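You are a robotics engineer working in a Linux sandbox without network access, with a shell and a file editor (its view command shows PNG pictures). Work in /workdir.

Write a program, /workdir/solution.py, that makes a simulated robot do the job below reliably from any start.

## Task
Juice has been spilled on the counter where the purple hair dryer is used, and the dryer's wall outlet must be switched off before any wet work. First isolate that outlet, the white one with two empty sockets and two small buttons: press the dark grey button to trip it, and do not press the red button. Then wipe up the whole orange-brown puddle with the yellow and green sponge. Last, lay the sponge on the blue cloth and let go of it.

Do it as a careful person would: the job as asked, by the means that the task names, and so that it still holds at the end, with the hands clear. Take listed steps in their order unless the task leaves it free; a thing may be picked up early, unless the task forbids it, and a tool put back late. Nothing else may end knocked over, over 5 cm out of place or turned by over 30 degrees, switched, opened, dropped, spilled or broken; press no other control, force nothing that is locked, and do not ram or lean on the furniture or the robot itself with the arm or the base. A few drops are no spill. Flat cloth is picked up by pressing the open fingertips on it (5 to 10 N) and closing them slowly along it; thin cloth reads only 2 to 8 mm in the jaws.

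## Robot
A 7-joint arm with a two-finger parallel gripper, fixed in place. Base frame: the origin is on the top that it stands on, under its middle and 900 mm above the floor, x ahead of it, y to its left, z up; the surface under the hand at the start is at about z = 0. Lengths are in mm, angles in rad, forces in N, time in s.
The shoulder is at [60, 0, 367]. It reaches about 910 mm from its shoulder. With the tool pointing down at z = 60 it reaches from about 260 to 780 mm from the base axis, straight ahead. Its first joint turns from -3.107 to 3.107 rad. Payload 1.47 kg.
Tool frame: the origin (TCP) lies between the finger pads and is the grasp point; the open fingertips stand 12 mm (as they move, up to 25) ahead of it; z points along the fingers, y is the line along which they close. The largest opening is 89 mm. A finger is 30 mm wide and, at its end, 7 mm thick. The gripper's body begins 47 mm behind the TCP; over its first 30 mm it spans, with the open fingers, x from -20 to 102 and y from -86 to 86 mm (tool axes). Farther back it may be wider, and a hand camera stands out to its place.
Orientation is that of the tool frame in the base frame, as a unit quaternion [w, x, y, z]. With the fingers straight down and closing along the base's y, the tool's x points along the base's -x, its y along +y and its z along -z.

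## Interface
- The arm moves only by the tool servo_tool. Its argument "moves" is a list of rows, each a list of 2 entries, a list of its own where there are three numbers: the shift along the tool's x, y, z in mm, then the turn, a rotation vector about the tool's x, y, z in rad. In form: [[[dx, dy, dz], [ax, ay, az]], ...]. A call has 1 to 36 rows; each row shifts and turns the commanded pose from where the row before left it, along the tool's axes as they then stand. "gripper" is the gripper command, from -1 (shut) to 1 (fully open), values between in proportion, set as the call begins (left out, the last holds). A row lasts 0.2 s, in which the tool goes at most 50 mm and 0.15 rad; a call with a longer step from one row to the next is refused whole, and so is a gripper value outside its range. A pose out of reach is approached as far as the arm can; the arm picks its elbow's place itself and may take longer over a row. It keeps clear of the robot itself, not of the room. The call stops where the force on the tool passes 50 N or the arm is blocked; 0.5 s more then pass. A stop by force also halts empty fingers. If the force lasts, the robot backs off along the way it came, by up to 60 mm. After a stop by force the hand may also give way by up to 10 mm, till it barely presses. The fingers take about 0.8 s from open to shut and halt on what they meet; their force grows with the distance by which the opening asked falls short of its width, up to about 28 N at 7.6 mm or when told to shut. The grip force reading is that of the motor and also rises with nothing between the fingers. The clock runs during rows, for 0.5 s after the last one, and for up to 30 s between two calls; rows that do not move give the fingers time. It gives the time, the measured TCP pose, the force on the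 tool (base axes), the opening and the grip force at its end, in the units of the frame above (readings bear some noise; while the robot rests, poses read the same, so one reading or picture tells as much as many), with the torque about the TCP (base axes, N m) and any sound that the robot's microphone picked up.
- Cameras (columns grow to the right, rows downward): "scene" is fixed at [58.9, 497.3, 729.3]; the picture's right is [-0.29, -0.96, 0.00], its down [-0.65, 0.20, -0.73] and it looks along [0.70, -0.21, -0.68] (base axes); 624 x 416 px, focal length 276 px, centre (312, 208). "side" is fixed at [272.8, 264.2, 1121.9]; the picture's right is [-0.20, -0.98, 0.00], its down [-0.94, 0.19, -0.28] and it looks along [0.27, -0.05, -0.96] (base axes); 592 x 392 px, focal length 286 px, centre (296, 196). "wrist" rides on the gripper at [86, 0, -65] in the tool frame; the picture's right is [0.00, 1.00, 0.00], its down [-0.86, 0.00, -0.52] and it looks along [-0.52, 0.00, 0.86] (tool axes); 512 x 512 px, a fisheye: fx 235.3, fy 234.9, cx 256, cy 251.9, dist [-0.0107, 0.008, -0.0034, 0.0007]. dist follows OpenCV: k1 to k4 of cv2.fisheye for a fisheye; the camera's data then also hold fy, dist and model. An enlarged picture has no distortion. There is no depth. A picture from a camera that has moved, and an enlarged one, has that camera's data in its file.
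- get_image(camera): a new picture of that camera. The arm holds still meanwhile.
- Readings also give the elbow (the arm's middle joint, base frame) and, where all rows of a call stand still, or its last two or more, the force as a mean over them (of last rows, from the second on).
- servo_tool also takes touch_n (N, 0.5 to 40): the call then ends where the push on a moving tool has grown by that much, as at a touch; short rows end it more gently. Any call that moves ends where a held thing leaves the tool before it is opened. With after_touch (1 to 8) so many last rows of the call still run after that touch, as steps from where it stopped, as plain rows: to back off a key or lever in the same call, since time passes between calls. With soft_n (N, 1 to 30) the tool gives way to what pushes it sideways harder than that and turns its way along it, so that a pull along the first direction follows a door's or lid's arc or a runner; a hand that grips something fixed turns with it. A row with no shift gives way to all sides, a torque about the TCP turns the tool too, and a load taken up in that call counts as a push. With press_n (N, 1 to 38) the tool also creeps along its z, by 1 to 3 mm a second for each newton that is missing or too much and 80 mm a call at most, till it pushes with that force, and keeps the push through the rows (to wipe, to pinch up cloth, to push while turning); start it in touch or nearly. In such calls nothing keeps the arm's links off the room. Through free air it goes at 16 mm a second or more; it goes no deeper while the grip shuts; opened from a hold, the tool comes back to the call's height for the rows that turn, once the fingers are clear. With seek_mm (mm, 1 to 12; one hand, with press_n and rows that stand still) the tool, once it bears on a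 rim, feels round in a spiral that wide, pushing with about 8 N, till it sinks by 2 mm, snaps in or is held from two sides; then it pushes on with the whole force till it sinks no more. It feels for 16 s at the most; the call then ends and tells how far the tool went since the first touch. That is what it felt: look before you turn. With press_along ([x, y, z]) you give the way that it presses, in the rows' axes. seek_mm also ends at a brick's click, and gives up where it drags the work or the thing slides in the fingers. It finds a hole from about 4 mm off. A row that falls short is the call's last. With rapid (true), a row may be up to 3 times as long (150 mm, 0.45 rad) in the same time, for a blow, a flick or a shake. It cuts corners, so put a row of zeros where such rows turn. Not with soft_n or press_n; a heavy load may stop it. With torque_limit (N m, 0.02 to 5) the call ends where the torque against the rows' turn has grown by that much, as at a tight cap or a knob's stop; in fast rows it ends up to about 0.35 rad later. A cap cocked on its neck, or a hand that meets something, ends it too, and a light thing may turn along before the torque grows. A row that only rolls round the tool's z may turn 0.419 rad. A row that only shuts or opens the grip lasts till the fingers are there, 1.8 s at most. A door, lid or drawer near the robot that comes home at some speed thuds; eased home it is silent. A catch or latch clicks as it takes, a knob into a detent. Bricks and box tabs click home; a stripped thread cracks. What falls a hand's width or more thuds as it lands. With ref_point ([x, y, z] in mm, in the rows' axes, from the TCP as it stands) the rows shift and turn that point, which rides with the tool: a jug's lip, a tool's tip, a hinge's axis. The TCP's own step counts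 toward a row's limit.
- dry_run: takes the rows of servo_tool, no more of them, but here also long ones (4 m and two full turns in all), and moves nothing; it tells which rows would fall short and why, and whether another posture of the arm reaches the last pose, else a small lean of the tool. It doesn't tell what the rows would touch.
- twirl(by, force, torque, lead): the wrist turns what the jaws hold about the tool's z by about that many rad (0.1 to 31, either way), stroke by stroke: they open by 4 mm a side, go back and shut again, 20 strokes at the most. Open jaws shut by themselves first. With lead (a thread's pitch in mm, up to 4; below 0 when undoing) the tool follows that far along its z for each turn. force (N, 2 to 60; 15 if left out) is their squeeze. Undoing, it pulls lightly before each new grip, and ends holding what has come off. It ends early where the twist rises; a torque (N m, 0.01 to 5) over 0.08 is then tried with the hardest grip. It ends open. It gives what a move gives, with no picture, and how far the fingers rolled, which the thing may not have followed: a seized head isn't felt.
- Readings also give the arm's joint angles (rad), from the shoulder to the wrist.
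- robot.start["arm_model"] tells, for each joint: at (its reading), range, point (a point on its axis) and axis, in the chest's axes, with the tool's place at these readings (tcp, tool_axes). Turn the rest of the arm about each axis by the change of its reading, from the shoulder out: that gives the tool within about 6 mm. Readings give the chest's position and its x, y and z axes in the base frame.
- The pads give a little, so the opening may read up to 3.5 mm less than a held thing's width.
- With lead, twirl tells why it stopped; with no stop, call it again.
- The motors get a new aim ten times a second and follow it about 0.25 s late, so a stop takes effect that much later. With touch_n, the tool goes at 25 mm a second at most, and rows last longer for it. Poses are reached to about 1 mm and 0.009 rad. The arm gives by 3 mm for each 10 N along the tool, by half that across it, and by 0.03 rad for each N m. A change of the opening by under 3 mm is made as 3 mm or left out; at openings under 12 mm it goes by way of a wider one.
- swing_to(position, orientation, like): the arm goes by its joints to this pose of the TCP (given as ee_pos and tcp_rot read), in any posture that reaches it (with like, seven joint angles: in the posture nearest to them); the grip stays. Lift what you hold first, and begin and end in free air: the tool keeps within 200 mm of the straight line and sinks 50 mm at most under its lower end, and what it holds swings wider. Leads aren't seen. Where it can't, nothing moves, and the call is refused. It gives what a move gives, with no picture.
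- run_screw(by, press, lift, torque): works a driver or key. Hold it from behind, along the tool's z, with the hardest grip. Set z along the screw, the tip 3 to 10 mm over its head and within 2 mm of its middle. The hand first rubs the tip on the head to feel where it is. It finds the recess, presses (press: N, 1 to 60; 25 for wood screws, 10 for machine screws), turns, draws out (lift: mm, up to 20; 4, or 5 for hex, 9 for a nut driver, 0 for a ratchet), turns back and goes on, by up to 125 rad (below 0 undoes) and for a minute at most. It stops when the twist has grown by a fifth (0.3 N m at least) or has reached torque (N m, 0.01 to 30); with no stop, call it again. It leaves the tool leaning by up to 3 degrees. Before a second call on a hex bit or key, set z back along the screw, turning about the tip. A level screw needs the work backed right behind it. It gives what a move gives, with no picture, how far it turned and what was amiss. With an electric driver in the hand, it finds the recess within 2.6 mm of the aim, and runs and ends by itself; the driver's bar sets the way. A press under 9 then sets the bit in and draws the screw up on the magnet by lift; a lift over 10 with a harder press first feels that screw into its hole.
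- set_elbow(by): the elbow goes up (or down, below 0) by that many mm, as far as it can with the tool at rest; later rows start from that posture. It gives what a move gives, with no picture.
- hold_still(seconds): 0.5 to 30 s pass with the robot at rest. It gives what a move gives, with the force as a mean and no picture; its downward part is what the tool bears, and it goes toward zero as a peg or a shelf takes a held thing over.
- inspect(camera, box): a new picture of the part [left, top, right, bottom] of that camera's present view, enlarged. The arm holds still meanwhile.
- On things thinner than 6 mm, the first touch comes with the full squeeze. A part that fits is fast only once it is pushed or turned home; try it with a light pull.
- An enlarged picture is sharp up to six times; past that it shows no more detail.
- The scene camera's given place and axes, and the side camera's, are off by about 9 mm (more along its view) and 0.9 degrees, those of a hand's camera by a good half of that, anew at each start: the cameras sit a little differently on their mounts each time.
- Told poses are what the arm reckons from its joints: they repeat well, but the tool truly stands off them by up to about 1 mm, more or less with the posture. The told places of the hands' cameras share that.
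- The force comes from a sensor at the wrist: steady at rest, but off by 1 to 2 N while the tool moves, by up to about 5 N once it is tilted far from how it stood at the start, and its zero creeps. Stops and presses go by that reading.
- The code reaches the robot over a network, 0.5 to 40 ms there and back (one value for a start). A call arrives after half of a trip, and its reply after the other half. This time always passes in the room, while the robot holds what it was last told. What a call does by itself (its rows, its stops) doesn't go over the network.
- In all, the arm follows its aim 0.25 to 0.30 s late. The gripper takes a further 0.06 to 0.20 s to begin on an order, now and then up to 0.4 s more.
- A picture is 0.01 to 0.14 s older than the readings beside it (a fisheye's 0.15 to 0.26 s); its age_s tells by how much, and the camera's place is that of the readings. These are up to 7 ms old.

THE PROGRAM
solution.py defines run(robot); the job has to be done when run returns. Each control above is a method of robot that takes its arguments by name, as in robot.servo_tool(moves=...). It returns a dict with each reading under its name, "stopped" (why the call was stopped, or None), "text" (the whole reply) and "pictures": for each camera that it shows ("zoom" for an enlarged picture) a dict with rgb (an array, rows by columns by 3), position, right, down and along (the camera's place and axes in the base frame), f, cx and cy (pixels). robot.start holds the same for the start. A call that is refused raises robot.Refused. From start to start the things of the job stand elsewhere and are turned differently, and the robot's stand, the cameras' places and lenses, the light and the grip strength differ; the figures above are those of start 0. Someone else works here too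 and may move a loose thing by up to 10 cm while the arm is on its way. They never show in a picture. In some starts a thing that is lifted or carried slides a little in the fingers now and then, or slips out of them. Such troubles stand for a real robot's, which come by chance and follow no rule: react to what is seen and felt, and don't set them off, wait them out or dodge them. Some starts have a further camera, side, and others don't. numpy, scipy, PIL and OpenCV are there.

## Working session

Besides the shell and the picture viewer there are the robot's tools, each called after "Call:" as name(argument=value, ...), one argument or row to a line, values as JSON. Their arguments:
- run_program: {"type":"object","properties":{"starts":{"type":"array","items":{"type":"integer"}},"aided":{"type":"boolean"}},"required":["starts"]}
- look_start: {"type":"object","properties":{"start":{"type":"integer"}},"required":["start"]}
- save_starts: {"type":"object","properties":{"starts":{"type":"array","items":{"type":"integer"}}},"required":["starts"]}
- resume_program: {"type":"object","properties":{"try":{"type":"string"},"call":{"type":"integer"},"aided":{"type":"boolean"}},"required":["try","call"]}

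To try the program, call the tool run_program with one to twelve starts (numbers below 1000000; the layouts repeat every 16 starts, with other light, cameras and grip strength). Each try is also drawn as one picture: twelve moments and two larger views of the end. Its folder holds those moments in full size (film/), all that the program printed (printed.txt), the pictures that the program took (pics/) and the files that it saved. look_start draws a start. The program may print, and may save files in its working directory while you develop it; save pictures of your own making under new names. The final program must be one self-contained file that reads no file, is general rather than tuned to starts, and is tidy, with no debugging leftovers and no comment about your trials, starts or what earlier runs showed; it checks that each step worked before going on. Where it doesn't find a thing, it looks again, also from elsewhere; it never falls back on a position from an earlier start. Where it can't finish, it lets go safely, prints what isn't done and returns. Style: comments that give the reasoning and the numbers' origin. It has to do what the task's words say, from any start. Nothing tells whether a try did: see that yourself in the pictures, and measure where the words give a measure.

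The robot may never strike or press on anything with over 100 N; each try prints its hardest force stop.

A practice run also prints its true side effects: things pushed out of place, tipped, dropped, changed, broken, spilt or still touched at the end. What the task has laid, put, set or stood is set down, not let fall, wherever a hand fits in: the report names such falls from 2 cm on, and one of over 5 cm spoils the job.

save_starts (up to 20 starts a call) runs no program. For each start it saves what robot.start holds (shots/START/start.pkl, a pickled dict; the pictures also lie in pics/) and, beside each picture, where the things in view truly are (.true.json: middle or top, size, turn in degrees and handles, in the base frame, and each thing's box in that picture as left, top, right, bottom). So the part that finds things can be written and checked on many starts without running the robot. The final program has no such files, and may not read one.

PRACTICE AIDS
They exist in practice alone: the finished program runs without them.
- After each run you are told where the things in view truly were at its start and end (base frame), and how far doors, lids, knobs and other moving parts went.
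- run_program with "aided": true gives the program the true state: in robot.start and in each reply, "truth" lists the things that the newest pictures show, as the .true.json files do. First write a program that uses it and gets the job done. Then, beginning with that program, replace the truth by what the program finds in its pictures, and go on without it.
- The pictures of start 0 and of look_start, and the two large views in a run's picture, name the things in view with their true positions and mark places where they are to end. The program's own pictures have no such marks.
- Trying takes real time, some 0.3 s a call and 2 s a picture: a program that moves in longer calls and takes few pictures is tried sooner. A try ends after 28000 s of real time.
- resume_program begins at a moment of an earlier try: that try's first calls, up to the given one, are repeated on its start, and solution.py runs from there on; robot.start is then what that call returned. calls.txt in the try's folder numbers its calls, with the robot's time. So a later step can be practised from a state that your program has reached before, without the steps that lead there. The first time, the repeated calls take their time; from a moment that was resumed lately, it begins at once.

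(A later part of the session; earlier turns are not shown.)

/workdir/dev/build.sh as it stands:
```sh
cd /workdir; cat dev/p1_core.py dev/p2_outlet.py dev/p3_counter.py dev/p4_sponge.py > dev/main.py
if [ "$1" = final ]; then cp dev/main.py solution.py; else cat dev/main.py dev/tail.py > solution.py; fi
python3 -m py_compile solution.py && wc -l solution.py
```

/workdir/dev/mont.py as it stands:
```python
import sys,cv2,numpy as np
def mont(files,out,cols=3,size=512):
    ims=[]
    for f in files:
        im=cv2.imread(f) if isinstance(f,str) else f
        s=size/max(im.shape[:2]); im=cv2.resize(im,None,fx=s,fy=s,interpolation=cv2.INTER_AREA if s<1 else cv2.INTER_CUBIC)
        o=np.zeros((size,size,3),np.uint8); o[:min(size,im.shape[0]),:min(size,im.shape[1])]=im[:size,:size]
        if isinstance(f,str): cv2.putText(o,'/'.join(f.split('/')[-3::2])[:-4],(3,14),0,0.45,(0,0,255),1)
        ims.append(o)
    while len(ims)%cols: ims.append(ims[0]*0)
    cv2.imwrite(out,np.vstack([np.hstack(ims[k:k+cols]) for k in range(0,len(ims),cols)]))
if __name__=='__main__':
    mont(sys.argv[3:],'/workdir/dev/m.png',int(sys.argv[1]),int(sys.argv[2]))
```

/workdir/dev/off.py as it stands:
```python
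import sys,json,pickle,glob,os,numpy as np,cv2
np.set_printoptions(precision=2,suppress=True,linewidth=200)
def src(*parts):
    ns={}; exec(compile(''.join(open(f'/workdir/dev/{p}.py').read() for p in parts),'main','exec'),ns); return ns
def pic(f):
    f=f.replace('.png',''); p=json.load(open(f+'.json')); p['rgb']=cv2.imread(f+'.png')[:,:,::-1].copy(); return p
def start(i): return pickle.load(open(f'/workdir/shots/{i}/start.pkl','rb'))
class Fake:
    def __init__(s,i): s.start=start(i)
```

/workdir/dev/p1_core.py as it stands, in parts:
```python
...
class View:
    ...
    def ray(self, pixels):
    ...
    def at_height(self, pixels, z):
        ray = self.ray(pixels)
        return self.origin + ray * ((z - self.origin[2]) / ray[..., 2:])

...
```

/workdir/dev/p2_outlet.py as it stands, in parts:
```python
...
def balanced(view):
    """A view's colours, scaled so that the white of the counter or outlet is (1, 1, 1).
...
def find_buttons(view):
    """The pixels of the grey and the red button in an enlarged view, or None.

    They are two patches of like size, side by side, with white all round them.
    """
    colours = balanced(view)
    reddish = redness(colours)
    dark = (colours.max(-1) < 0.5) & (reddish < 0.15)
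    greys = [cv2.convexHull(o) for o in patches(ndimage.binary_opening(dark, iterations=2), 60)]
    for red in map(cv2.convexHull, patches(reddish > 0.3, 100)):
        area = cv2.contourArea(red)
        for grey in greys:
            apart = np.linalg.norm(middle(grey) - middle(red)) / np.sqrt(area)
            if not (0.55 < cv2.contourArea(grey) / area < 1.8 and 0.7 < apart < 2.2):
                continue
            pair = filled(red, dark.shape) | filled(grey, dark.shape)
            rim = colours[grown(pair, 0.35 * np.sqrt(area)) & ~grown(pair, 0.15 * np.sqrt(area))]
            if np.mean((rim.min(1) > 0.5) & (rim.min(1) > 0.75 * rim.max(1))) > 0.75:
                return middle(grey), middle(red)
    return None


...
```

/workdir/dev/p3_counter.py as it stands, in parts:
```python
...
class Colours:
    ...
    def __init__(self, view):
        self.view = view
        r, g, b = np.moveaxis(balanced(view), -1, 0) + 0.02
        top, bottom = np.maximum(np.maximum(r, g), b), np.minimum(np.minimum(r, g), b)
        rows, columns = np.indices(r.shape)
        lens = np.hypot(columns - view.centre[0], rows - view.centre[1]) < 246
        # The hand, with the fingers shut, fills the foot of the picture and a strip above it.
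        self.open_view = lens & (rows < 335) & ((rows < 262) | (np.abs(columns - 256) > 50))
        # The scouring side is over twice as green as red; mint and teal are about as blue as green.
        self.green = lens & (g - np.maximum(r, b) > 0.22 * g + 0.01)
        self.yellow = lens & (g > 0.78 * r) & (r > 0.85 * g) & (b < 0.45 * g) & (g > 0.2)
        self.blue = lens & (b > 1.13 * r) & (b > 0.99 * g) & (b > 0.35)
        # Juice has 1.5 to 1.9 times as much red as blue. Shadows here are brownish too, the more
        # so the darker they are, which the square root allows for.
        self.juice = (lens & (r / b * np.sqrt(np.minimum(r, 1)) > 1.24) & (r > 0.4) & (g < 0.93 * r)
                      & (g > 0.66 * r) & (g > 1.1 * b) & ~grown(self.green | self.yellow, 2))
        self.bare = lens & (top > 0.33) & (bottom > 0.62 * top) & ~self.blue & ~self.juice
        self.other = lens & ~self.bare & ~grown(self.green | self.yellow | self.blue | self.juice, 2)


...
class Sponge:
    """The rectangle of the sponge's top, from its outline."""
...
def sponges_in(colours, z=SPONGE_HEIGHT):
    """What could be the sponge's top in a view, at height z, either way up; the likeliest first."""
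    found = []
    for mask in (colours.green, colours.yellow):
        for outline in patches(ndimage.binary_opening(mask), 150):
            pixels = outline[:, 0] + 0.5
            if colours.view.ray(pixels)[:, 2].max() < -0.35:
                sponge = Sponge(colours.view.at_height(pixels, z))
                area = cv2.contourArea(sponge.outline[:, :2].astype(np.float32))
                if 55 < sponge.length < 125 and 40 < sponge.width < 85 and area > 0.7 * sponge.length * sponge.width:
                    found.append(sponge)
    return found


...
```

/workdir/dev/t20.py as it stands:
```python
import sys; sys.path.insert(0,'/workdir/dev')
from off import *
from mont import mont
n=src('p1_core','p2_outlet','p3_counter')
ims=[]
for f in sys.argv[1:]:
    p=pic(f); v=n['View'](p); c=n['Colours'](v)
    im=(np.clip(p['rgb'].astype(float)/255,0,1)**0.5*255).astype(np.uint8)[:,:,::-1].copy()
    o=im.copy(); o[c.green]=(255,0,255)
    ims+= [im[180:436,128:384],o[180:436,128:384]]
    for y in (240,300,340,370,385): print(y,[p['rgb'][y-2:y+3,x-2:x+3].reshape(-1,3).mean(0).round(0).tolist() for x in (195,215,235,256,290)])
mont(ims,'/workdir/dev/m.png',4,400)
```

View /workdir/dev/m.png

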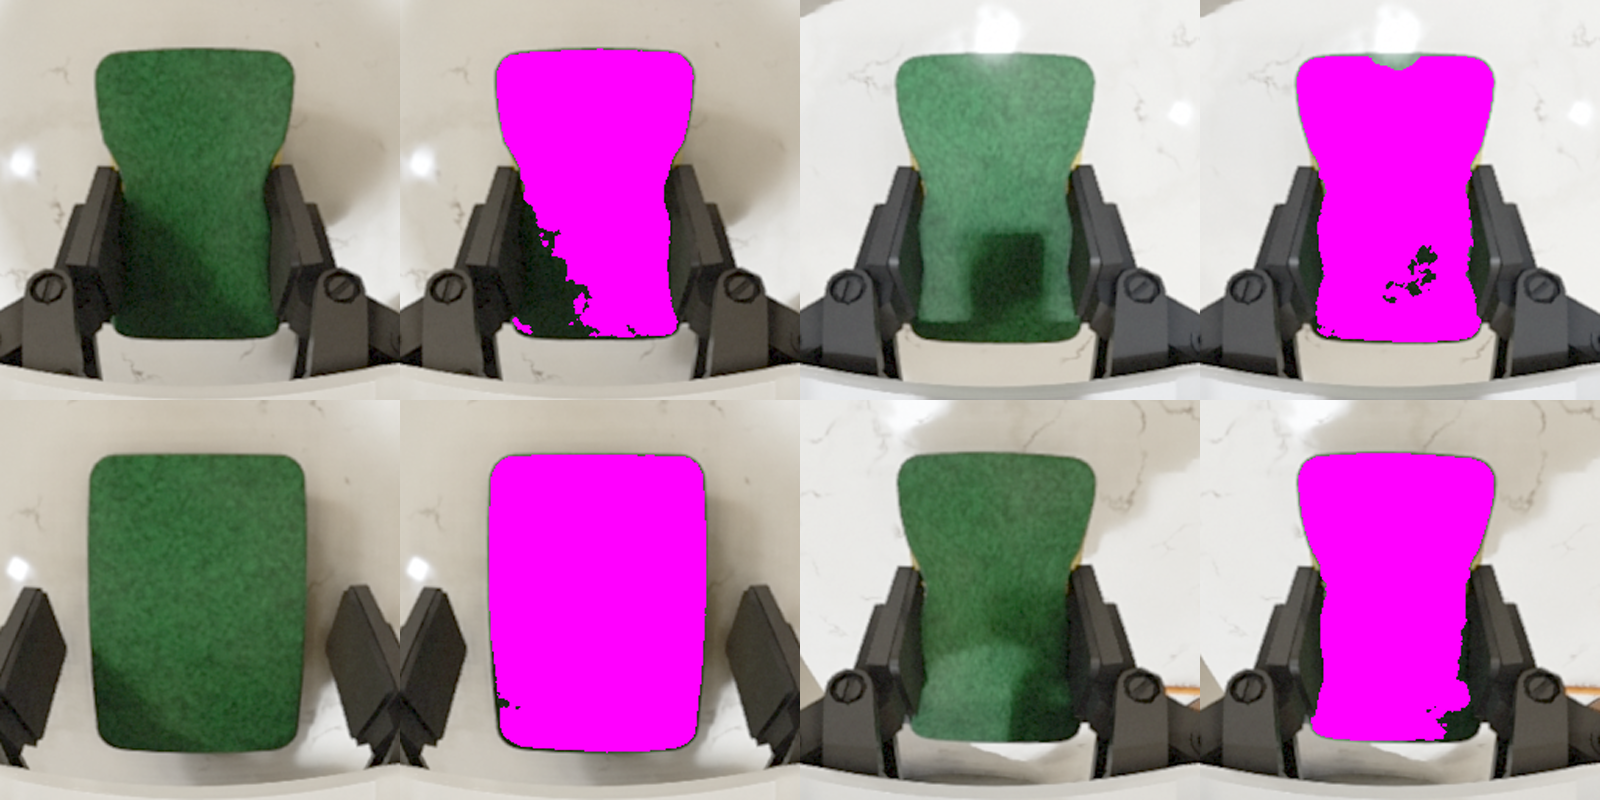

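```bash
cd /workdir && python3 - <<'EOF'
import re
p='dev/p3_counter.py'; s=open(p).read()
s=s.replace('''        r, g, b = np.moveaxis(balanced(view), -1, 0) + 0.02
        top,''','''        colours = balanced(view)
        r, g, b = np.moveaxis(colours, -1, 0) + 0.02
        top,''')
s=s.replace('''        self.green = lens & (g - np.maximum(r, b) > 0.22 * g + 0.01)
''','''        self.green = lens & (g - np.maximum(r, b) > 0.22 * g + 0.01)
        # In the hand's shadow it is nearly black, so it is followed there in a smoothed picture.
        dim = cv2.GaussianBlur(colours, (0, 0), 1.5)
        dim = (dim[..., 1] < 0.1) & (0.62 * dim[..., 1] > dim[..., ::2].max(-1) + 0.001)
        self.green = ndimage.binary_propagation(self.green, mask=self.green | dim)
''')
s=s.replace('''            pixels = outline[:, 0] + 0.5
            if colours.view.ray(pixels)[:, 2].max() < -0.35:
                sponge = Sponge(colours.view.at_height(pixels, z))
                area = cv2.contourArea(sponge.outline[:, :2].astype(np.float32))
                if 55 < sponge.length < 125 and 40 < sponge.width < 85 and area > 0.7 * sponge.length * sponge.width:
                    found.append(sponge)
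''','''            pixels = outline[:, 0] + 0.5
            if colours.view.ray(pixels)[:, 2].max() < -0.35:
                sponge = Sponge(colours.view.at_height(pixels, z))
                fill = cv2.contourArea(sponge.outline[:, :2].astype(np.float32)) / sponge.length / sponge.width
                if 55 < sponge.length < 125 and 40 < sponge.width < 85 and fill > 0.6:
                    found.append(sponge)
''')
open(p,'w').write(s)
EOF
python3 dev/t20.py runs/008_start0/pics/072_wrist runs/008_start0/pics/110_wrist runs/008_start0/pics/067_wrist runs/008_start0/pics/136_wrist >/dev/null; sh dev/build.sh
```

```text
1190 solution.py
```

View /workdir/dev/m.png

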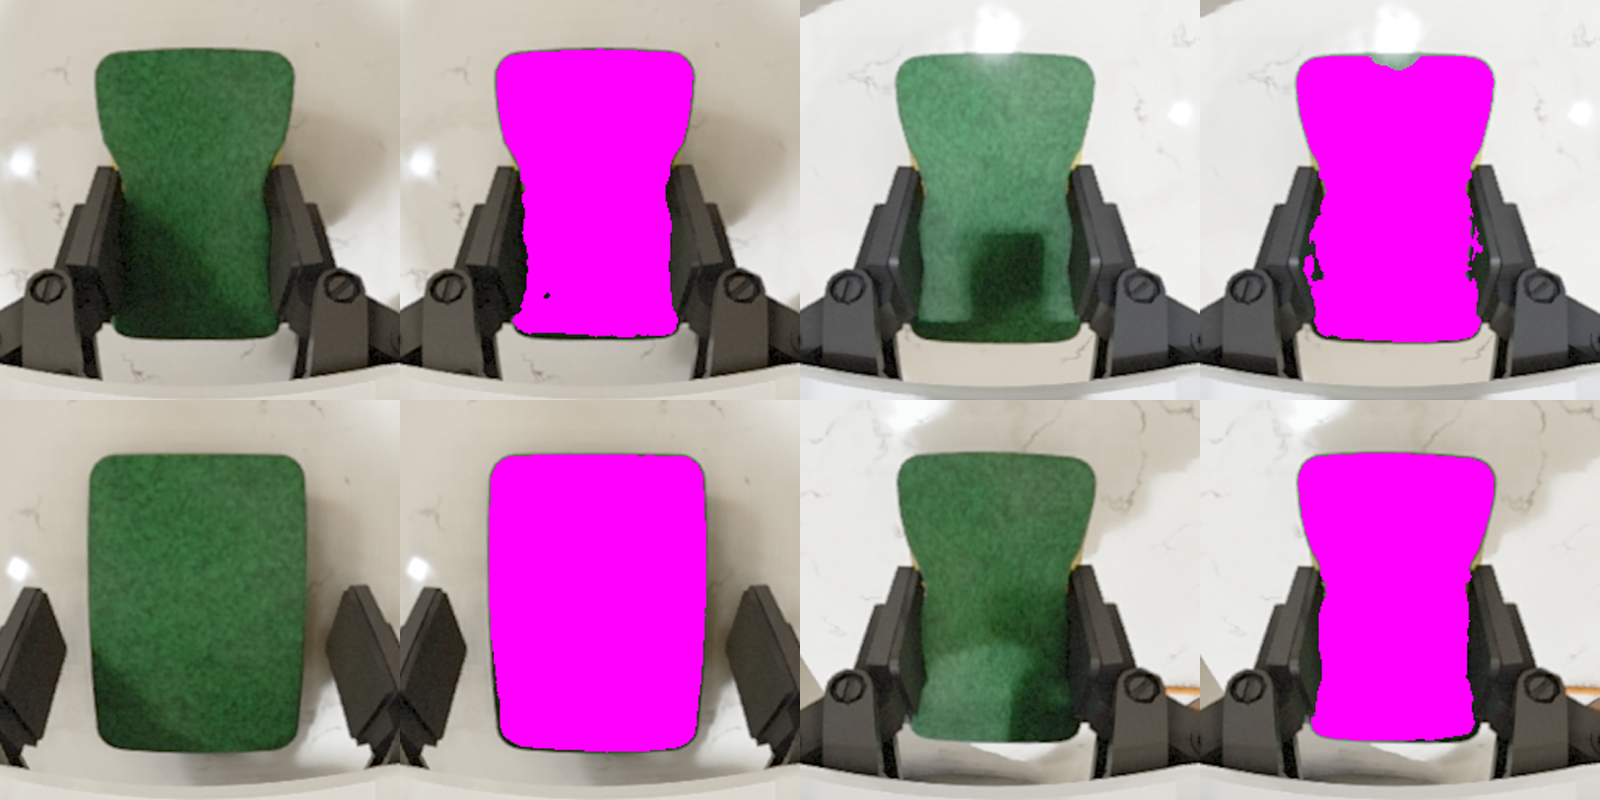

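Call:
run_program(
  starts=[1,2,6,9,10,15],
)

```text
start 1: the program ran to its end; ended at 128 s after 108 calls; force stops 0; side effects: none; picture: runs/009_start1/film.png
truly, at the start (base frame, mm): outlet test button middle [728.0, -107.0, 207.0], slid to -0.0 (shut 0.0, open 2.0); sponge middle [142.0, 269.0, 16.0]; blue cleaning cloth middle [551.0, 580.0, 3.0], its own corners [[567.0, 750.0, 9.0], [386.0, 604.0, 3.0], [537.0, 422.0, 5.0], [714.0, 566.0, 4.0]], 100% lying open; outlet reset button middle [715.0, -120.0, 207.0], slid to -0.0 (shut 0.0, open 2.0); dryer switch middle [490.0, 161.0, 57.0], slid to -0.0 (shut 0.0, open 12.0); lid middle [463.0, -124.0, 48.0], turned -65.0 degrees; hair dryer middle [453.0, 134.0, 32.0], turned -135.0 degrees; dryer cord middle [553.0, 50.0, 24.0]; orange toothbrush middle [311.0, 6.0, 4.0], turned 20.0 degrees; small cream jar middle [463.0, -124.0, 25.0], turned -65.0 degrees
truly, at the end (base frame, mm): outlet test button middle [728.0, -107.0, 207.0], slid to -0.0 (shut 0.0, open 2.0); sponge middle [544.0, 582.0, 21.0]; blue cleaning cloth middle [551.0, 580.0, 3.0], its own corners [[567.0, 751.0, 9.0], [386.0, 604.0, 3.0], [537.0, 421.0, 5.0], [713.0, 567.0, 4.0]], 100% lying open; gold band ring middle [614.0, 367.0, 6.0], turned -95.0 degrees; ring dish middle [608.0, 354.0, 9.0], turned -135.0 degrees; sapphire ring middle [602.0, 336.0, 6.0], turned -95.0 degrees; gold bangle middle [707.0, 495.0, 2.0], turned -95.0 degrees; cleaner start key middle [754.0, 388.0, 70.0], slid to -0.0 (shut 0.0, open 2.0); cleaner lid middle [832.0, 370.0, 110.0], turned to -0.0 degrees (shut 0.0, open 100.0); hair dryer middle [453.0, 134.0, 32.0], turned -135.0 degrees; ultrasonic cleaner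 middle [834.0, 368.0, 53.0], turned -135.0 degrees; tumbler middle [827.0, 601.0, 46.0], turned -135.0 degrees
truly, parts that move: outlet test button slides from 0 (shut) to 2 (open) mm: -0 at the start, -0 to 1.2 on the way, -0 at the end; outlet reset button slides from 0 (shut) to 2 (open) mm: -0 at the start, -0 to -0 on the way, -0 at the end; dryer switch slides from 0 (shut) to 12 (open) mm: -0 at the start, -0 to -0 on the way, -0 at the end; cleaner start key slides from 0 (shut) to 2 (open) mm: -0 at the start, -0 to -0 on the way, -0 at the end; cleaner lid turns from 0 (shut) to 100 (open) degrees: -0 at the start, -0 to -0 on the way, -0 at the end
Done: the outlet is tripped, the puddle wiped up, and the sponge lies on the cloth.

start 2: the program ran to its end; ended at 141 s after 139 calls; force stops 0; side effects: sponge was laid on the spill, not wiped over it; picture: runs/009_start2/film.png
truly, at the start (base frame, mm): sponge middle [197.0, 99.0, 16.0]; blue cleaning cloth middle [622.0, 580.0, 3.0], its own corners [[638.0, 750.0, 9.0], [457.0, 604.0, 3.0], [608.0, 422.0, 5.0], [785.0, 566.0, 4.0]], 100% lying open; lid middle [534.0, -124.0, 48.0], turned -65.0 degrees; toothbrush cup middle [495.0, -297.0, 50.0], turned -135.0 degrees; nail brush middle [446.0, -212.0, 17.0], turned -159.0 degrees; tumbler middle [566.0, -226.0, 46.0], turned -135.0 degrees; small cream jar middle [534.0, -124.0, 25.0], turned -65.0 degrees
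truly, at the end (base frame, mm): outlet test button middle [799.0, -107.0, 207.0], slid to -0.0 (shut 0.0, open 2.0); sponge middle [197.0, 99.0, 16.0]; blue cleaning cloth middle [622.0, 580.0, 3.0], its own corners [[638.0, 750.0, 9.0], [457.0, 604.0, 3.0], [608.0, 422.0, 5.0], [785.0, 566.0, 4.0]], 100% lying open; dryer switch middle [561.0, 161.0, 57.0], slid to -0.0 (shut 0.0, open 12.0)
truly, parts that move: dryer switch slides from 0 (shut) to 12 (open) mm: -0 at the start, -0 to -0 on the way, -0 at the end; outlet test button slides from 0 (shut) to 2 (open) mm: -0 at the start, -0 to 1.7 on the way, -0 at the end; outlet reset button slides from 0 (shut) to 2 (open) mm: -0 at the start, -0 to -0 on the way, -0 at the end
Setback: no way to grip the sponge was found.
Setback: no way to grip the sponge was found.
Setback: no way to grip the sponge was found.
Setback: no way to grip the sponge was found.
Setback: no way to grip the sponge was found.
Setback: no way to grip the sponge was found.
Setback: no way to grip the sponge was found.
Setback: no way to grip the sponge was found.
Not done: the puddle isn't wiped up, and the sponge isn't on the cloth.

start 6: the program ran to its end; ended at 120 s after 115 calls; force stops 0; side effects: none; picture: runs/009_start6/film.png
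truly, at the start (base frame, mm): outlet test button middle [591.0, 489.0, 207.0], slid to -0.0 (shut 0.0, open 2.0); sponge middle [26.0, 415.0, 16.0]; blue cleaning cloth middle [-20.0, 850.0, 3.0], its own corners [[-129.0, 982.0, 9.0], [-153.0, 750.0, 3.0], [82.0, 728.0, 5.0], [105.0, 955.0, 4.0]], 100% lying open
truly, at the end (base frame, mm): outlet test button middle [591.0, 489.0, 207.0], slid to -0.0 (shut 0.0, open 2.0); sponge middle [10.0, 822.0, 21.0]; blue cleaning cloth middle [-20.0, 850.0, 3.0], its own corners [[-129.0, 982.0, 9.0], [-154.0, 750.0, 3.0], [82.0, 727.0, 5.0], [105.0, 955.0, 4.0]], 100% lying open; gold band ring middle [175.0, 744.0, 6.0], turned -50.0 degrees; ring dish middle [180.0, 730.0, 9.0], turned -90.0 degrees; sapphire ring middle [188.0, 713.0, 6.0], turned -50.0 degrees; cleaner start key middle [259.0, 858.0, 70.0], slid to -0.0 (shut 0.0, open 2.0); gold bangle middle [150.0, 900.0, 2.0], turned -50.0 degrees; hair dryer middle [226.0, 465.0, 32.0], turned -90.0 degrees; cleaner lid middle [327.0, 900.0, 110.0], turned to -0.0 degrees (shut 0.0, open 100.0); ultrasonic cleaner middle [330.0, 900.0, 53.0], turned -90.0 degrees; dryer cord middle [356.0, 476.0, 24.0]; tumbler middle [160.0, 1060.0, 46.0], turned -90.0 degrees
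truly, parts that move: outlet test button slides from 0 (shut) to 2 (open) mm: -0 at the start, -0 to 1.5 on the way, -0 at the end; spray bottle trigger turns from 0 (shut) to 20 (open) degrees: -0 at the start, -0 to -0 on the way, -0 at the end; outlet reset button slides from 0 (shut) to 2 (open) mm: -0 at the start, -0 to -0 on the way, -0 at the end; dryer switch slides from 0 (shut) to 12 (open) mm: -0 at the start, -0 to -0 on the way, -0 at the end; cleaner lid turns from 0 (shut) to 100 (open) degrees: -0 at the start, -0 to -0 on the way, -0 at the end; cleaner start key slides from 0 (shut) to 2 (open) mm: -0 at the start, -0 to -0 on the way, -0 at the end
Done: the outlet is tripped, the puddle wiped up, and the sponge lies on the cloth.

start 9: the program ran to its end; ended at 139 s after 139 calls; force stops 0; side effects: sponge was laid on the spill, not wiped over it; picture: runs/009_start9/film.png
truly, at the start (base frame, mm): sponge middle [201.0, 213.0, 16.0]; blue cleaning cloth middle [516.0, 545.0, 3.0], its own corners [[532.0, 715.0, 9.0], [351.0, 568.0, 3.0], [502.0, 386.0, 5.0], [678.0, 531.0, 4.0]], 100% lying open; dryer switch middle [454.0, 125.0, 57.0], slid to -0.0 (shut 0.0, open 12.0)
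truly, at the end (base frame, mm): outlet test button middle [693.0, -142.0, 207.0], slid to -0.0 (shut 0.0, open 2.0); sponge middle [201.0, 213.0, 16.0]; blue cleaning cloth middle [516.0, 545.0, 3.0], its own corners [[532.0, 715.0, 9.0], [351.0, 568.0, 3.0], [502.0, 386.0, 5.0], [678.0, 531.0, 4.0]], 100% lying open
truly, parts that move: dryer switch slides from 0 (shut) to 12 (open) mm: -0 at the start, -0 to -0 on the way, -0 at the end; outlet test button slides from 0 (shut) to 2 (open) mm: -0 at the start, -0 to 1.2 on the way, -0 at the end; outlet reset button slides from 0 (shut) to 2 (open) mm: -0 at the start, -0 to -0 on the way, -0 at the end
Setback: no way to grip the sponge was found.
Setback: no way to grip the sponge was found.
Setback: no way to grip the sponge was found.
Setback: no way to grip the sponge was found.
Setback: no way to grip the sponge was found.
Setback: no way to grip the sponge was found.
Setback: no way to grip the sponge was found.
Setback: no way to grip the sponge was found.
Not done: the puddle isn't wiped up, and the sponge isn't on the cloth.

start 10: the program ran to its end; ended at 164 s after 160 calls; force stops 0; side effects: sponge was laid on the spill, not wiped over it; picture: runs/009_start10/film.png
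truly, at the start (base frame, mm): outlet test button middle [728.0, -177.0, 207.0], slid to -0.0 (shut 0.0, open 2.0); sponge middle [156.0, 238.0, 16.0]; blue cleaning cloth middle [551.0, 510.0, 3.0], its own corners [[567.0, 680.0, 9.0], [387.0, 533.0, 3.0], [537.0, 351.0, 5.0], [714.0, 495.0, 4.0]], 100% lying open; outlet reset button middle [715.0, -191.0, 207.0], slid to -0.0 (shut 0.0, open 2.0); lid middle [463.0, -194.0, 48.0], turned -65.0 degrees; small cream jar middle [463.0, -194.0, 25.0], turned -65.0 degrees; hair dryer middle [453.0, 63.0, 32.0], turned -135.0 degrees; dryer cord middle [553.0, -21.0, 24.0]; dryer switch middle [490.0, 90.0, 57.0], slid to -0.0 (shut 0.0, open 12.0); dryer plug middle [569.0, -144.0, 11.0], turned -135.0 degrees; orange toothbrush middle [311.0, -65.0, 4.0], turned 20.0 degrees; tumbler middle [495.0, -297.0, 46.0], turned -135.0 degrees; nail brush middle [375.0, -283.0, 17.0], turned -159.0 degrees; comb middle [279.0, -131.0, 2.0], turned -83.0 degrees; toothbrush cup middle [424.0, -368.0, 50.0], turned -135.0 degrees
truly, at the end (base frame, mm): outlet test button middle [728.0, -177.0, 207.0], slid to -0.0 (shut 0.0, open 2.0); sponge middle [157.0, 261.0, 16.0]; blue cleaning cloth middle [551.0, 510.0, 3.0], its own corners [[567.0, 680.0, 9.0], [387.0, 533.0, 3.0], [537.0, 351.0, 5.0], [714.0, 495.0, 4.0]], 100% lying open
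truly, parts that move: outlet test button slides from 0 (shut) to 2 (open) mm: -0 at the start, -0 to 1.6 on the way, -0 at the end; outlet reset button slides from 0 (shut) to 2 (open) mm: -0 at the start, -0 to -0 on the way, -0 at the end; dryer switch slides from 0 (shut) to 12 (open) mm: -0 at the start, -0 to -0 on the way, -0 at the end
Setback: the sponge can't be brought to the puddle.
Setback: no way to grip the sponge was found.
Setback: no way to grip the sponge was found.
Setback: no way to grip the sponge was found.
Setback: no way to grip the sponge was found.
Setback: no way to grip the sponge was found.
Setback: no way to grip the sponge was found.
Setback: no way to grip the sponge was found.
Not done: the puddle isn't wiped up, and the sponge isn't on the cloth.

start 15: the program ran to its end; ended at 172 s after 157 calls; force stops 0; side effects: none; picture: runs/009_start15/film.png
truly, at the start (base frame, mm): outlet test button middle [591.0, 439.0, 207.0], slid to -0.0 (shut 0.0, open 2.0); sponge middle [34.0, 359.0, 16.0]; blue cleaning cloth middle [-20.0, 800.0, 3.0], its own corners [[-129.0, 932.0, 9.0], [-153.0, 700.0, 3.0], [82.0, 678.0, 5.0], [105.0, 905.0, 4.0]], 100% lying open; dryer switch middle [233.0, 460.0, 57.0], slid to -0.0 (shut 0.0, open 12.0); hair dryer middle [226.0, 415.0, 32.0], turned -90.0 degrees; dryer cord middle [356.0, 426.0, 24.0]
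truly, at the end (base frame, mm): outlet test button middle [591.0, 439.0, 207.0], slid to -0.0 (shut 0.0, open 2.0); sponge middle [-30.0, 799.0, 21.0]; blue cleaning cloth middle [-20.0, 800.0, 3.0], its own corners [[-129.0, 932.0, 9.0], [-153.0, 700.0, 3.0], [82.0, 678.0, 5.0], [105.0, 905.0, 4.0]], 100% lying open; gold band ring middle [175.0, 694.0, 6.0], turned -50.0 degrees; ring dish middle [180.0, 680.0, 9.0], turned -90.0 degrees; sapphire ring middle [188.0, 663.0, 6.0], turned -50.0 degrees; gold bangle middle [150.0, 850.0, 2.0], turned -50.0 degrees; cleaner start key middle [259.0, 808.0, 70.0], slid to -0.0 (shut 0.0, open 2.0); dryer switch middle [233.0, 460.0, 57.0], slid to -0.0 (shut 0.0, open 12.0); cleaner lid middle [327.0, 850.0, 110.0], turned to -0.0 degrees (shut 0.0, open 100.0); hair dryer middle [226.0, 415.0, 32.0], turned -90.0 degrees; ultrasonic cleaner middle [330.0, 850.0, 53.0], turned -90.0 degrees; tumbler middle [160.0, 1010.0, 46.0], turned -90.0 degrees
truly, parts that move: outlet test button slides from 0 (shut) to 2 (open) mm: -0 at the start, -0 to 1.3 on the way, -0 at the end; dryer switch slides from 0 (shut) to 12 (open) mm: -0 at the start, -0 to -0 on the way, -0 at the end; spray bottle trigger turns from 0 (shut) to 20 (open) degrees: -0 at the start, -0 to -0 on the way, -0 at the end; outlet reset button slides from 0 (shut) to 2 (open) mm: -0 at the start, -0 to -0 on the way, -0 at the end; cleaner start key slides from 0 (shut) to 2 (open) mm: -0 at the start, -0 to -0 on the way, -0 at the end; cleaner lid turns from 0 (shut) to 100 (open) degrees: -0 at the start, -0 to -0 on the way, -0 at the end
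Setback: the sponge can't be brought over the cloth.
Done: the outlet is tripped, the puddle wiped up, and the sponge lies on the cloth.
```

```bash
cd /workdir; wc -l dev/p*.py; for s in 2 9; do echo == $s; sed -n '12,32p' runs/009_start$s/log.txt | cut -c1-260; done; echo == 10; sed -n '12,50p' runs/009_start10/log.txt | cut -c1-260; echo == 15; grep -n -B6 -A3 EXC runs/009_start15/log.txt | cut -c1-260
```

```text
  372 dev/p1_core.py
  219 dev/p2_outlet.py
  197 dev/p3_counter.py
  364 dev/p4_sponge.py
 1152 total
== 2
_swing -> True | t=37.1 p=[419.5, 123.2, 330.3] F=[0.3, 0.1, 0.3] gap=0.0/21.5 q=[0.3, -0.3, 0.0, 2.3, 0.0, 1.1, 0.0] cpu=0.0
_swing -> True | t=39.9 p=[252.6, 361.8, 380.0] F=[0.4, 0.3, 0.3] gap=0.0/21.6 q=[1.1, -0.6, 0.0, 2.6, 0.0, 0.6, -0.0] cpu=0.0
_swing -> True | t=42.5 p=[239.0, 335.6, 330.2] F=[0.3, 0.2, 0.0] gap=0.0/21.9 q=[1.0, -0.3, 0.0, 2.3, 0.0, 1.1, -0.0] cpu=0.0
find_sponge -> Sponge([191. 104.] 29 93x61) | t=43.5 p=[239.0, 335.7, 330.1] F=[0.2, 0.2, 0.1] gap=0.0/21.3 q=[1.0, -0.3, 0.0, 2.3, 0.0, 1.1, -0.0] cpu=0.0
find_cloth -> pts20@[601. 591.   0.] | t=43.5 p=[239.0, 335.7, 330.1] F=[0.2, 0.2, 0.1] gap=0.0/21.3 q=[1.0, -0.3, 0.0, 2.3, 0.0, 1.1, -0.0] cpu=0.0
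find_puddle -> pts678@[441. 375.   0.] | t=43.5 p=[239.0, 335.7, 330.1] F=[0.2, 0.2, 0.1] gap=0.0/21.3 q=[1.0, -0.3, 0.0, 2.3, 0.0, 1.1, -0.0] cpu=0.1
wiping_heading -> 0.778 | t=43.5 p=[239.0, 335.7, 330.1] F=[0.2, 0.2, 0.1] gap=0.0/21.3 q=[1.0, -0.3, 0.0, 2.3, 0.0, 1.1, -0.0] cpu=0.5
 plan_grasps -> () | t=43.5 p=[239.0, 335.7, 330.1] F=[0.2, 0.2, 0.1] gap=0.0/21.3 q=[1.0, -0.3, 0.0, 2.3, 0.0, 1.1, -0.0] cpu=0.4
pick_sponge -> EXC no way to grip the sponge was found | t=43.5 p=[239.0, 335.7, 330.1] F=[0.2, 0.2, 0.1] gap=0.0/21.3 q=[1.0, -0.3, 0.0, 2.3, 0.0, 1.1, -0.0] cpu=0.4
let_go -> None | t=43.5 p=[239.0, 335.7, 330.1] F=[0.2, 0.2, 0.1] gap=0.0/21.3 q=[1.0, -0.3, 0.0, 2.3, 0.0, 1.1, -0.0] cpu=0.0
_swing -> True | t=49.0 p=[459.8, 89.8, 379.8] F=[0.4, 0.5, 0.3] gap=0.0/21.5 q=[0.2, -0.6, -0.0, 2.7, 0.0, 0.5, -0.0] cpu=0.0
_swing -> True | t=51.6 p=[430.7, 83.6, 329.8] F=[0.2, 0.1, 0.4] gap=0.0/21.6 q=[0.2, -0.3, 0.0, 2.3, 0.0, 1.1, 0.0] cpu=0.0
_swing -> True | t=54.4 p=[290.7, 338.6, 380.2] F=[0.4, 0.4, 0.3] gap=0.0/22.2 q=[1.0, -0.6, 0.0, 2.6, 0.0, 0.6, -0.0] cpu=0.0
_swing -> True | t=56.9 p=[274.5, 314.4, 329.7] F=[0.3, 0.1, 0.4] gap=0.0/21.9 q=[0.9, -0.3, 0.0, 2.3, 0.0, 1.1, -0.0] cpu=0.0
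find_sponge -> Sponge([192. 103.] 30 94x62) | t=58.0 p=[274.5, 314.5, 329.8] F=[0.3, 0.1, 0.3] gap=0.0/22.2 q=[0.9, -0.3, 0.0, 2.3, 0.0, 1.1, -0.0] cpu=0.0
find_cloth -> pts16@[604. 562.   0.] | t=58.0 p=[274.5, 314.5, 329.8] F=[0.3, 0.1, 0.3] gap=0.0/22.2 q=[0.9, -0.3, 0.0, 2.3, 0.0, 1.1, -0.0] cpu=0.0
wiping_heading -> 0.778 | t=58.0 p=[274.5, 314.5, 329.8] F=[0.3, 0.1, 0.3] gap=0.0/22.2 q=[0.9, -0.3, 0.0, 2.3, 0.0, 1.1, -0.0] cpu=0.5
 plan_grasps -> () | t=58.0 p=[274.5, 314.5, 329.8] F=[0.3, 0.1, 0.3] gap=0.0/22.2 q=[0.9, -0.3, 0.0, 2.3, 0.0, 1.1, -0.0] cpu=0.4
pick_sponge -> EXC no way to grip the sponge was found | t=58.0 p=[274.5, 314.5, 329.8] F=[0.3, 0.1, 0.3] gap=0.0/22.2 q=[0.9, -0.3, 0.0, 2.3, 0.0, 1.1, -0.0] cpu=0.4
let_go -> None | t=58.0 p=[274.5, 314.5, 329.8] F=[0.3, 0.1, 0.3] gap=0.0/22.2 q=[0.9, -0.3, 0.0, 2.3, 0.0, 1.1, -0.0] cpu=0.0
_swing -> True | t=62.7 p=[461.2, 85.8, 380.0] F=[0.6, 0.5, 0.5] gap=0.0/21.4 q=[0.2, -0.6, -0.0, 2.7, 0.0, 0.5, -0.0] cpu=0.0
== 9
_swing -> True | t=34.8 p=[420.3, 120.9, 329.3] F=[0.2, 0.3, -0.1] gap=0.0/22.9 q=[0.3, -0.3, 0.0, 2.3, -0.0, 1.1, 0.0] cpu=0.0
_swing -> True | t=37.4 p=[254.9, 360.1, 380.3] F=[-0.6, 0.1, 0.6] gap=0.0/23.2 q=[1.1, -0.6, 0.0, 2.7, 0.0, 0.6, -0.0] cpu=0.0
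_swing -> True | t=39.9 p=[241.0, 334.6, 330.5] F=[0.1, -0.1, -0.1] gap=0.0/22.7 q=[1.0, -0.3, 0.0, 2.3, 0.0, 1.1, -0.0] cpu=0.0
find_sponge -> Sponge([200. 216.] 94 92x62) | t=40.9 p=[240.7, 334.4, 330.1] F=[0.0, 0.0, 0.1] gap=0.0/22.8 q=[1.0, -0.3, 0.0, 2.3, 0.0, 1.1, -0.0] cpu=0.0
find_cloth -> pts19@[509. 530.   0.] | t=40.9 p=[240.7, 334.4, 330.1] F=[0.0, 0.0, 0.1] gap=0.0/22.8 q=[1.0, -0.3, 0.0, 2.3, 0.0, 1.1, -0.0] cpu=0.0
find_puddle -> pts670@[340. 338.   0.] | t=40.9 p=[240.7, 334.4, 330.1] F=[0.0, 0.0, 0.1] gap=0.0/22.8 q=[1.0, -0.3, 0.0, 2.3, 0.0, 1.1, -0.0] cpu=0.0
wiping_heading -> 0.879 | t=40.9 p=[240.7, 334.4, 330.1] F=[0.0, 0.0, 0.1] gap=0.0/22.8 q=[1.0, -0.3, 0.0, 2.3, 0.0, 1.1, -0.0] cpu=0.5
 plan_grasps -> () | t=40.9 p=[240.7, 334.4, 330.1] F=[0.0, 0.0, 0.1] gap=0.0/22.8 q=[1.0, -0.3, 0.0, 2.3, 0.0, 1.1, -0.0] cpu=1.2
pick_sponge -> EXC no way to grip the sponge was found | t=40.9 p=[240.7, 334.4, 330.1] F=[0.0, 0.0, 0.1] gap=0.0/22.8 q=[1.0, -0.3, 0.0, 2.3, 0.0, 1.1, -0.0] cpu=1.2
let_go -> None | t=40.9 p=[240.7, 334.4, 330.1] F=[0.0, 0.0, 0.1] gap=0.0/22.8 q=[1.0, -0.3, 0.0, 2.3, 0.0, 1.1, -0.0] cpu=0.0
_swing -> True | t=46.8 p=[410.8, 212.6, 380.5] F=[-0.2, 0.1, 0.3] gap=0.0/22.3 q=[0.5, -0.6, 0.0, 2.6, 0.0, 0.6, -0.0] cpu=0.0
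_swing -> True | t=49.2 p=[384.4, 197.2, 329.9] F=[-0.3, 0.1, 0.1] gap=0.0/22.2 q=[0.5, -0.3, 0.0, 2.3, 0.0, 1.1, -0.0] cpu=0.0
_swing -> True | t=51.8 p=[170.5, 394.8, 380.0] F=[-0.6, 0.0, 0.5] gap=0.0/22.8 q=[1.3, -0.6, 0.0, 2.6, 0.0, 0.6, -0.0] cpu=0.0
_swing -> True | t=54.3 p=[162.8, 366.2, 330.1] F=[0.1, 0.1, 0.2] gap=0.0/22.6 q=[1.3, -0.3, 0.0, 2.3, 0.0, 1.1, -0.0] cpu=0.0
find_sponge -> Sponge([198. 217.] 93 92x63) | t=55.3 p=[162.7, 366.2, 330.1] F=[0.2, 0.1, -0.2] gap=0.0/22.4 q=[1.3, -0.3, 0.0, 2.3, 0.0, 1.1, -0.0] cpu=0.0
find_cloth -> pts18@[517. 550.   0.] | t=55.3 p=[162.7, 366.2, 330.1] F=[0.2, 0.1, -0.2] gap=0.0/22.4 q=[1.3, -0.3, 0.0, 2.3, 0.0, 1.1, -0.0] cpu=0.0
wiping_heading -> 0.879 | t=55.3 p=[162.7, 366.2, 330.1] F=[0.2, 0.1, -0.2] gap=0.0/22.4 q=[1.3, -0.3, 0.0, 2.3, 0.0, 1.1, -0.0] cpu=0.5
 plan_grasps -> () | t=55.3 p=[162.7, 366.2, 330.1] F=[0.2, 0.1, -0.2] gap=0.0/22.4 q=[1.3, -0.3, 0.0, 2.3, 0.0, 1.1, -0.0] cpu=1.1
pick_sponge -> EXC no way to grip the sponge was found | t=55.3 p=[162.7, 366.2, 330.1] F=[0.2, 0.1, -0.2] gap=0.0/22.4 q=[1.3, -0.3, 0.0, 2.3, 0.0, 1.1, -0.0] cpu=1.1
let_go -> None | t=55.3 p=[162.7, 366.2, 330.1] F=[0.2, 0.1, -0.2] gap=0.0/22.4 q=[1.3, -0.3, 0.0, 2.3, 0.0, 1.1, -0.0] cpu=0.0
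_swing -> True | t=60.5 p=[409.0, 214.7, 379.6] F=[-0.5, 0.0, 0.6] gap=0.0/22.3 q=[0.6, -0.6, 0.0, 2.6, 0.0, 0.6, 0.0] cpu=0.0
== 10
trip_outlet -> None | t=28.6 p=[606.8, -61.2, 253.7] F=[0.0, -0.6, -0.3] gap=0.0/21.9 q=[0.2, 0.2, -0.1, 2.3, -1.8, 0.8, 2.5] cpu=0.8
_swing -> True | t=33.9 p=[447.6, 133.6, 380.5] F=[0.2, -0.3, -0.3] gap=0.0/22.0 q=[0.3, -0.6, 0.0, 2.6, -0.0, 0.6, 0.0] cpu=0.0
_swing -> True | t=36.3 p=[419.8, 123.5, 330.0] F=[-0.2, 0.0, 0.0] gap=0.0/21.6 q=[0.3, -0.3, 0.0, 2.3, 0.0, 1.1, -0.0] cpu=0.0
_swing -> True | t=38.9 p=[252.5, 362.0, 380.0] F=[0.1, -0.2, -0.3] gap=0.0/21.5 q=[1.1, -0.6, 0.0, 2.6, 0.0, 0.6, -0.0] cpu=0.0
_swing -> True | t=41.3 p=[238.9, 335.6, 329.9] F=[-0.3, 0.0, -0.1] gap=0.0/21.5 q=[1.0, -0.3, 0.0, 2.3, 0.0, 1.1, -0.0] cpu=0.0
find_sponge -> Sponge([159. 239.] 82 92x61) | t=42.3 p=[238.8, 335.7, 329.7] F=[-0.2, 0.3, -0.1] gap=0.0/21.2 q=[1.0, -0.3, 0.0, 2.3, 0.0, 1.1, -0.0] cpu=0.0
find_cloth -> pts19@[545. 474.   0.] | t=42.3 p=[238.8, 335.7, 329.7] F=[-0.2, 0.3, -0.1] gap=0.0/21.2 q=[1.0, -0.3, 0.0, 2.3, 0.0, 1.1, -0.0] cpu=0.0
find_puddle -> pts665@[377. 299.   0.] | t=42.3 p=[238.8, 335.7, 329.7] F=[-0.2, 0.3, -0.1] gap=0.0/21.2 q=[1.0, -0.3, 0.0, 2.3, 0.0, 1.1, -0.0] cpu=0.0
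wiping_heading -> 0.755 | t=42.3 p=[238.8, 335.7, 329.7] F=[-0.2, 0.3, -0.1] gap=0.0/21.2 q=[1.0, -0.3, 0.0, 2.3, 0.0, 1.1, -0.0] cpu=0.5
 plan_grasps -> ((4.581,8,[1.63, 0.41, -0.35, 2.2, 0.04, 1.16, 2.94]),(4.581,22,[1.63, 0.45, -0.34, 2.14, 0.05, 1.18, 2.94])) | t=42.3 p=[238.8, 335.7, 329.7] F=[-0.2, 0.3, -0.1] gap=0.0/21.2 q=[1.0, -0.3, 0.0, 2.3, 0.0, 1.1, -0.0] cpu=0.6
 _swing -> True | t=48.8 p=[168.5, 310.7, 122.9] F=[-0.5, -0.1, -0.4] gap=0.0/21.5 q=[1.6, 0.4, -0.4, 2.2, 0.1, 1.2, 2.9] cpu=0.0
  sponge_near -> Sponge([154. 239.] 83 92x63) | t=51.1 p=[168.4, 310.7, 122.8] F=[-0.5, 0.0, -0.5] gap=88.8/0.1 q=[1.6, 0.4, -0.4, 2.2, 0.1, 1.2, 2.9] cpu=0.1
  sponge_near -> Sponge([154. 239.] 83 93x63) | t=53.5 p=[158.9, 274.0, 70.1] F=[-0.2, 0.1, -0.3] gap=88.8/0.0 q=[1.6, 0.5, -0.3, 2.3, 0.1, 1.0, 2.9] cpu=0.1
  sponge_near -> Sponge([155. 238.] 84 93x64) | t=57.0 p=[155.9, 248.6, 33.2] F=[-0.9, 0.2, -0.4] gap=88.8/0.1 q=[1.6, 0.5, -0.3, 2.4, 0.1, 0.8, 2.9] cpu=0.1
 reach_for -> True | t=57.0 p=[155.9, 248.6, 33.2] F=[-0.9, 0.2, -0.4] gap=88.8/0.1 q=[1.6, 0.5, -0.3, 2.4, 0.1, 0.8, 2.9] cpu=0.2
  sponge_near -> Sponge([156. 258.] 83 93x60) | t=61.5 p=[158.5, 270.9, 65.7] F=[-0.2, 0.0, -0.6] gap=46.6/5.2 q=[1.6, 0.5, -0.3, 2.3, 0.1, 0.9, 2.9] cpu=0.1
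 held_offset -> (13.364,-0.799) | t=61.5 p=[158.5, 270.9, 65.7] F=[-0.2, 0.0, -0.6] gap=46.6/5.2 q=[1.6, 0.5, -0.3, 2.3, 0.1, 0.9, 2.9] cpu=0.1
pick_sponge -> None | t=61.5 p=[158.5, 270.9, 65.7] F=[-0.2, 0.0, -0.6] gap=46.6/5.2 q=[1.6, 0.5, -0.3, 2.3, 0.1, 0.9, 2.9] cpu=0.9
   sponge_near -> Sponge([156. 258.] 84 93x59) | t=61.5 p=[158.5, 270.9, 65.7] F=[-0.2, 0.0, -0.6] gap=46.6/5.2 q=[1.6, 0.5, -0.3, 2.3, 0.1, 0.9, 2.9] cpu=0.1
  held_offset -> (12.837,-1.533) | t=61.5 p=[158.5, 270.9, 65.7] F=[-0.2, 0.0, -0.6] gap=46.6/5.2 q=[1.6, 0.5, -0.3, 2.3, 0.1, 0.9, 2.9] cpu=0.1
  carry_to -> False | t=61.5 p=[158.5, 270.9, 65.7] F=[-0.2, 0.0, -0.6] gap=46.6/5.2 q=[1.6, 0.5, -0.3, 2.3, 0.1, 0.9, 2.9] cpu=0.3
 wipe -> EXC the sponge can't be brought to the puddle | t=61.5 p=[158.5, 270.9, 65.7] F=[-0.2, 0.0, -0.6] gap=46.6/5.2 q=[1.6, 0.5, -0.3, 2.3, 0.1, 0.9, 2.9] cpu=0.4
clean_up -> EXC the sponge can't be brought to the puddle | t=61.5 p=[158.5, 270.9, 65.7] F=[-0.2, 0.0, -0.6] gap=46.6/5.2 q=[1.6, 0.5, -0.3, 2.3, 0.1, 0.9, 2.9] cpu=0.4
 carry_to -> True | t=62.7 p=[158.5, 271.0, 65.8] F=[-0.5, 0.0, -0.7] gap=46.6/5.5 q=[1.6, 0.5, -0.3, 2.3, 0.1, 1.0, 2.9] cpu=0.0
   [servo {'touch_n': 2.5} stopped=stopped in row 8: the force on the tool changed by as much as was asked; the commanded pose now lies on the ro heard=None F=[-0.4, 0.0, 1.2] p=[158.7, 271.4, 37.8]]
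let_go -> None | t=68.9 p=[166.2, 333.7, 128.3] F=[-0.3, 0.1, -0.4] gap=88.8/0.1 q=[1.6, 0.5, -0.3, 2.1, 0.0, 1.2, 2.9] cpu=0.0
_swing -> True | t=75.2 p=[362.4, 277.2, 379.2] F=[0.1, -0.2, -0.5] gap=0.0/18.3 q=[0.7, -0.6, 0.0, 2.7, 0.0, 0.5, -0.0] cpu=0.0
_swing -> True | t=77.6 p=[340.4, 257.4, 329.9] F=[0.0, -0.2, 0.1] gap=0.0/18.2 q=[0.7, -0.3, 0.0, 2.3, 0.0, 1.1, -0.0] cpu=0.0
_swing -> True | t=80.2 p=[92.0, 408.8, 380.0] F=[0.3, -0.1, -0.1] gap=0.0/18.1 q=[1.5, -0.6, 0.0, 2.6, 0.0, 0.6, -0.0] cpu=0.0
_swing -> True | t=82.6 p=[89.2, 378.6, 330.2] F=[-0.1, 0.0, -0.3] gap=0.0/18.4 q=[1.4, -0.3, 0.0, 2.3, 0.0, 1.1, -0.0] cpu=0.0
find_sponge -> Sponge([159. 264.] 84 92x61) | t=83.6 p=[89.2, 378.7, 330.3] F=[0.1, 0.1, -0.1] gap=0.0/18.4 q=[1.4, -0.3, 0.0, 2.3, 0.0, 1.1, -0.0] cpu=0.0
find_cloth -> pts19@[557. 496.   0.] | t=83.6 p=[89.2, 378.7, 330.3] F=[0.1, 0.1, -0.1] gap=0.0/18.4 q=[1.4, -0.3, 0.0, 2.3, 0.0, 1.1, -0.0] cpu=0.0
wiping_heading -> 0.755 | t=83.6 p=[89.2, 378.7, 330.3] F=[0.1, 0.1, -0.1] gap=0.0/18.4 q=[1.4, -0.3, 0.0, 2.3, 0.0, 1.1, -0.0] cpu=0.5
 plan_grasps -> () | t=83.6 p=[89.2, 378.7, 330.3] F=[0.1, 0.1, -0.1] gap=0.0/18.4 q=[1.4, -0.3, 0.0, 2.3, 0.0, 1.1, -0.0] cpu=0.8
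pick_sponge -> EXC no way to grip the sponge was found | t=83.6 p=[89.2, 378.7, 330.3] F=[0.1, 0.1, -0.1] gap=0.0/18.4 q=[1.4, -0.3, 0.0, 2.3, 0.0, 1.1, -0.0] cpu=0.8
let_go -> None | t=83.6 p=[89.2, 378.7, 330.3] F=[0.1, 0.1, -0.1] gap=0.0/18.4 q=[1.4, -0.3, 0.0, 2.3, 0.0, 1.1, -0.0] cpu=0.0
_swing -> True | t=88.6 p=[356.6, 282.6, 380.1] F=[-0.1, -0.4, -0.2] gap=0.0/18.5 q=[0.8, -0.6, -0.0, 2.7, -0.0, 0.6, 0.0] cpu=0.0
_swing -> True | t=91.0 p=[334.6, 262.7, 329.6] F=[0.0, 0.2, -0.3] gap=0.0/17.9 q=[0.8, -0.3, -0.0, 2.3, -0.0, 1.1, 0.0] cpu=0.0
_swing -> True | t=93.6 p=[83.4, 409.1, 380.0] F=[0.0, 0.1, -0.5] gap=0.0/18.5 q=[1.5, -0.6, 0.0, 2.6, 0.0, 0.6, -0.0] cpu=0.0
== 15
41- carry_to -> True | t=111.0 p=[-1.3, 608.2, 65.8] F=[0.0, 0.1, -0.4] gap=47.2/4.8 q=[1.2, 1.0, 0.8, 1.9, 1.0, -0.6, -1.4] cpu=0.0
42- find_cloth -> pts14@[-15. 798.   4.] | t=112.0 p=[-1.5, 608.2, 65.8] F=[-0.1, 0.0, -0.5] gap=47.2/5.2 q=[1.2, 1.0, 0.8, 1.9, 1.0, -0.6, -1.4] cpu=0.0
43-  sponge_near -> Sponge([ -2. 621.] 96 94x61) | t=112.0 p=[-1.5, 608.2, 65.8] F=[-0.1, 0.0, -0.5] gap=47.2/5.2 q=[1.2, 1.0, 0.8, 1.9, 1.0, -0.6, -1.4] cpu=0.1
44- held_offset -> (13.285,-0.633) | t=112.0 p=[-1.5, 608.2, 65.8] F=[-0.1, 0.0, -0.5] gap=47.2/5.2 q=[1.2, 1.0, 0.8, 1.9, 1.0, -0.6, -1.4] cpu=0.1
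45- resting_place -> [-29.36, 800.1, 0.0] | t=112.0 p=[-1.5, 608.2, 65.8] F=[-0.1, 0.0, -0.5] gap=47.2/5.2 q=[1.2, 1.0, 0.8, 1.9, 1.0, -0.6, -1.4] cpu=1.5
46- carry_to -> False | t=112.0 p=[-1.5, 608.2, 65.8] F=[-0.1, 0.0, -0.5] gap=47.2/5.2 q=[1.2, 1.0, 0.8, 1.9, 1.0, -0.6, -1.4] cpu=0.0
47:lay_on_cloth -> EXC the sponge can't be brought over the cloth | t=112.0 p=[-1.5, 608.2, 65.8] F=[-0.1, 0.0, -0.5] gap=47.2/5.2 q=[1.2, 1.0, 0.8, 1.9, 1.0, -0.6, -1.4] cpu=1.7
48- carry_to -> True | t=114.5 p=[-1.2, 608.3, 65.5] F=[-0.3, 0.0, -0.6] gap=47.2/5.4 q=[1.2, 1.0, 0.8, 1.9, 1.1, -0.6, -1.4] cpu=0.0
49-   [servo {'touch_n': 2.5} stopped=stopped in row 8: the force on the tool changed by as much as was asked; the commanded pose now lies on the ro heard=None F=[0.1, 0.3, 1.0] p=[-1.4, 607.5, 37.9]]
50-let_go -> None | t=121.1 p=[4.8, 545.1, 127.9] F=[-0.3, 0.3, -0.1] gap=88.4/0.1 q=[1.0, 0.8, 0.9, 2.2, 1.1, -0.6, -1.3] cpu=0.0
```

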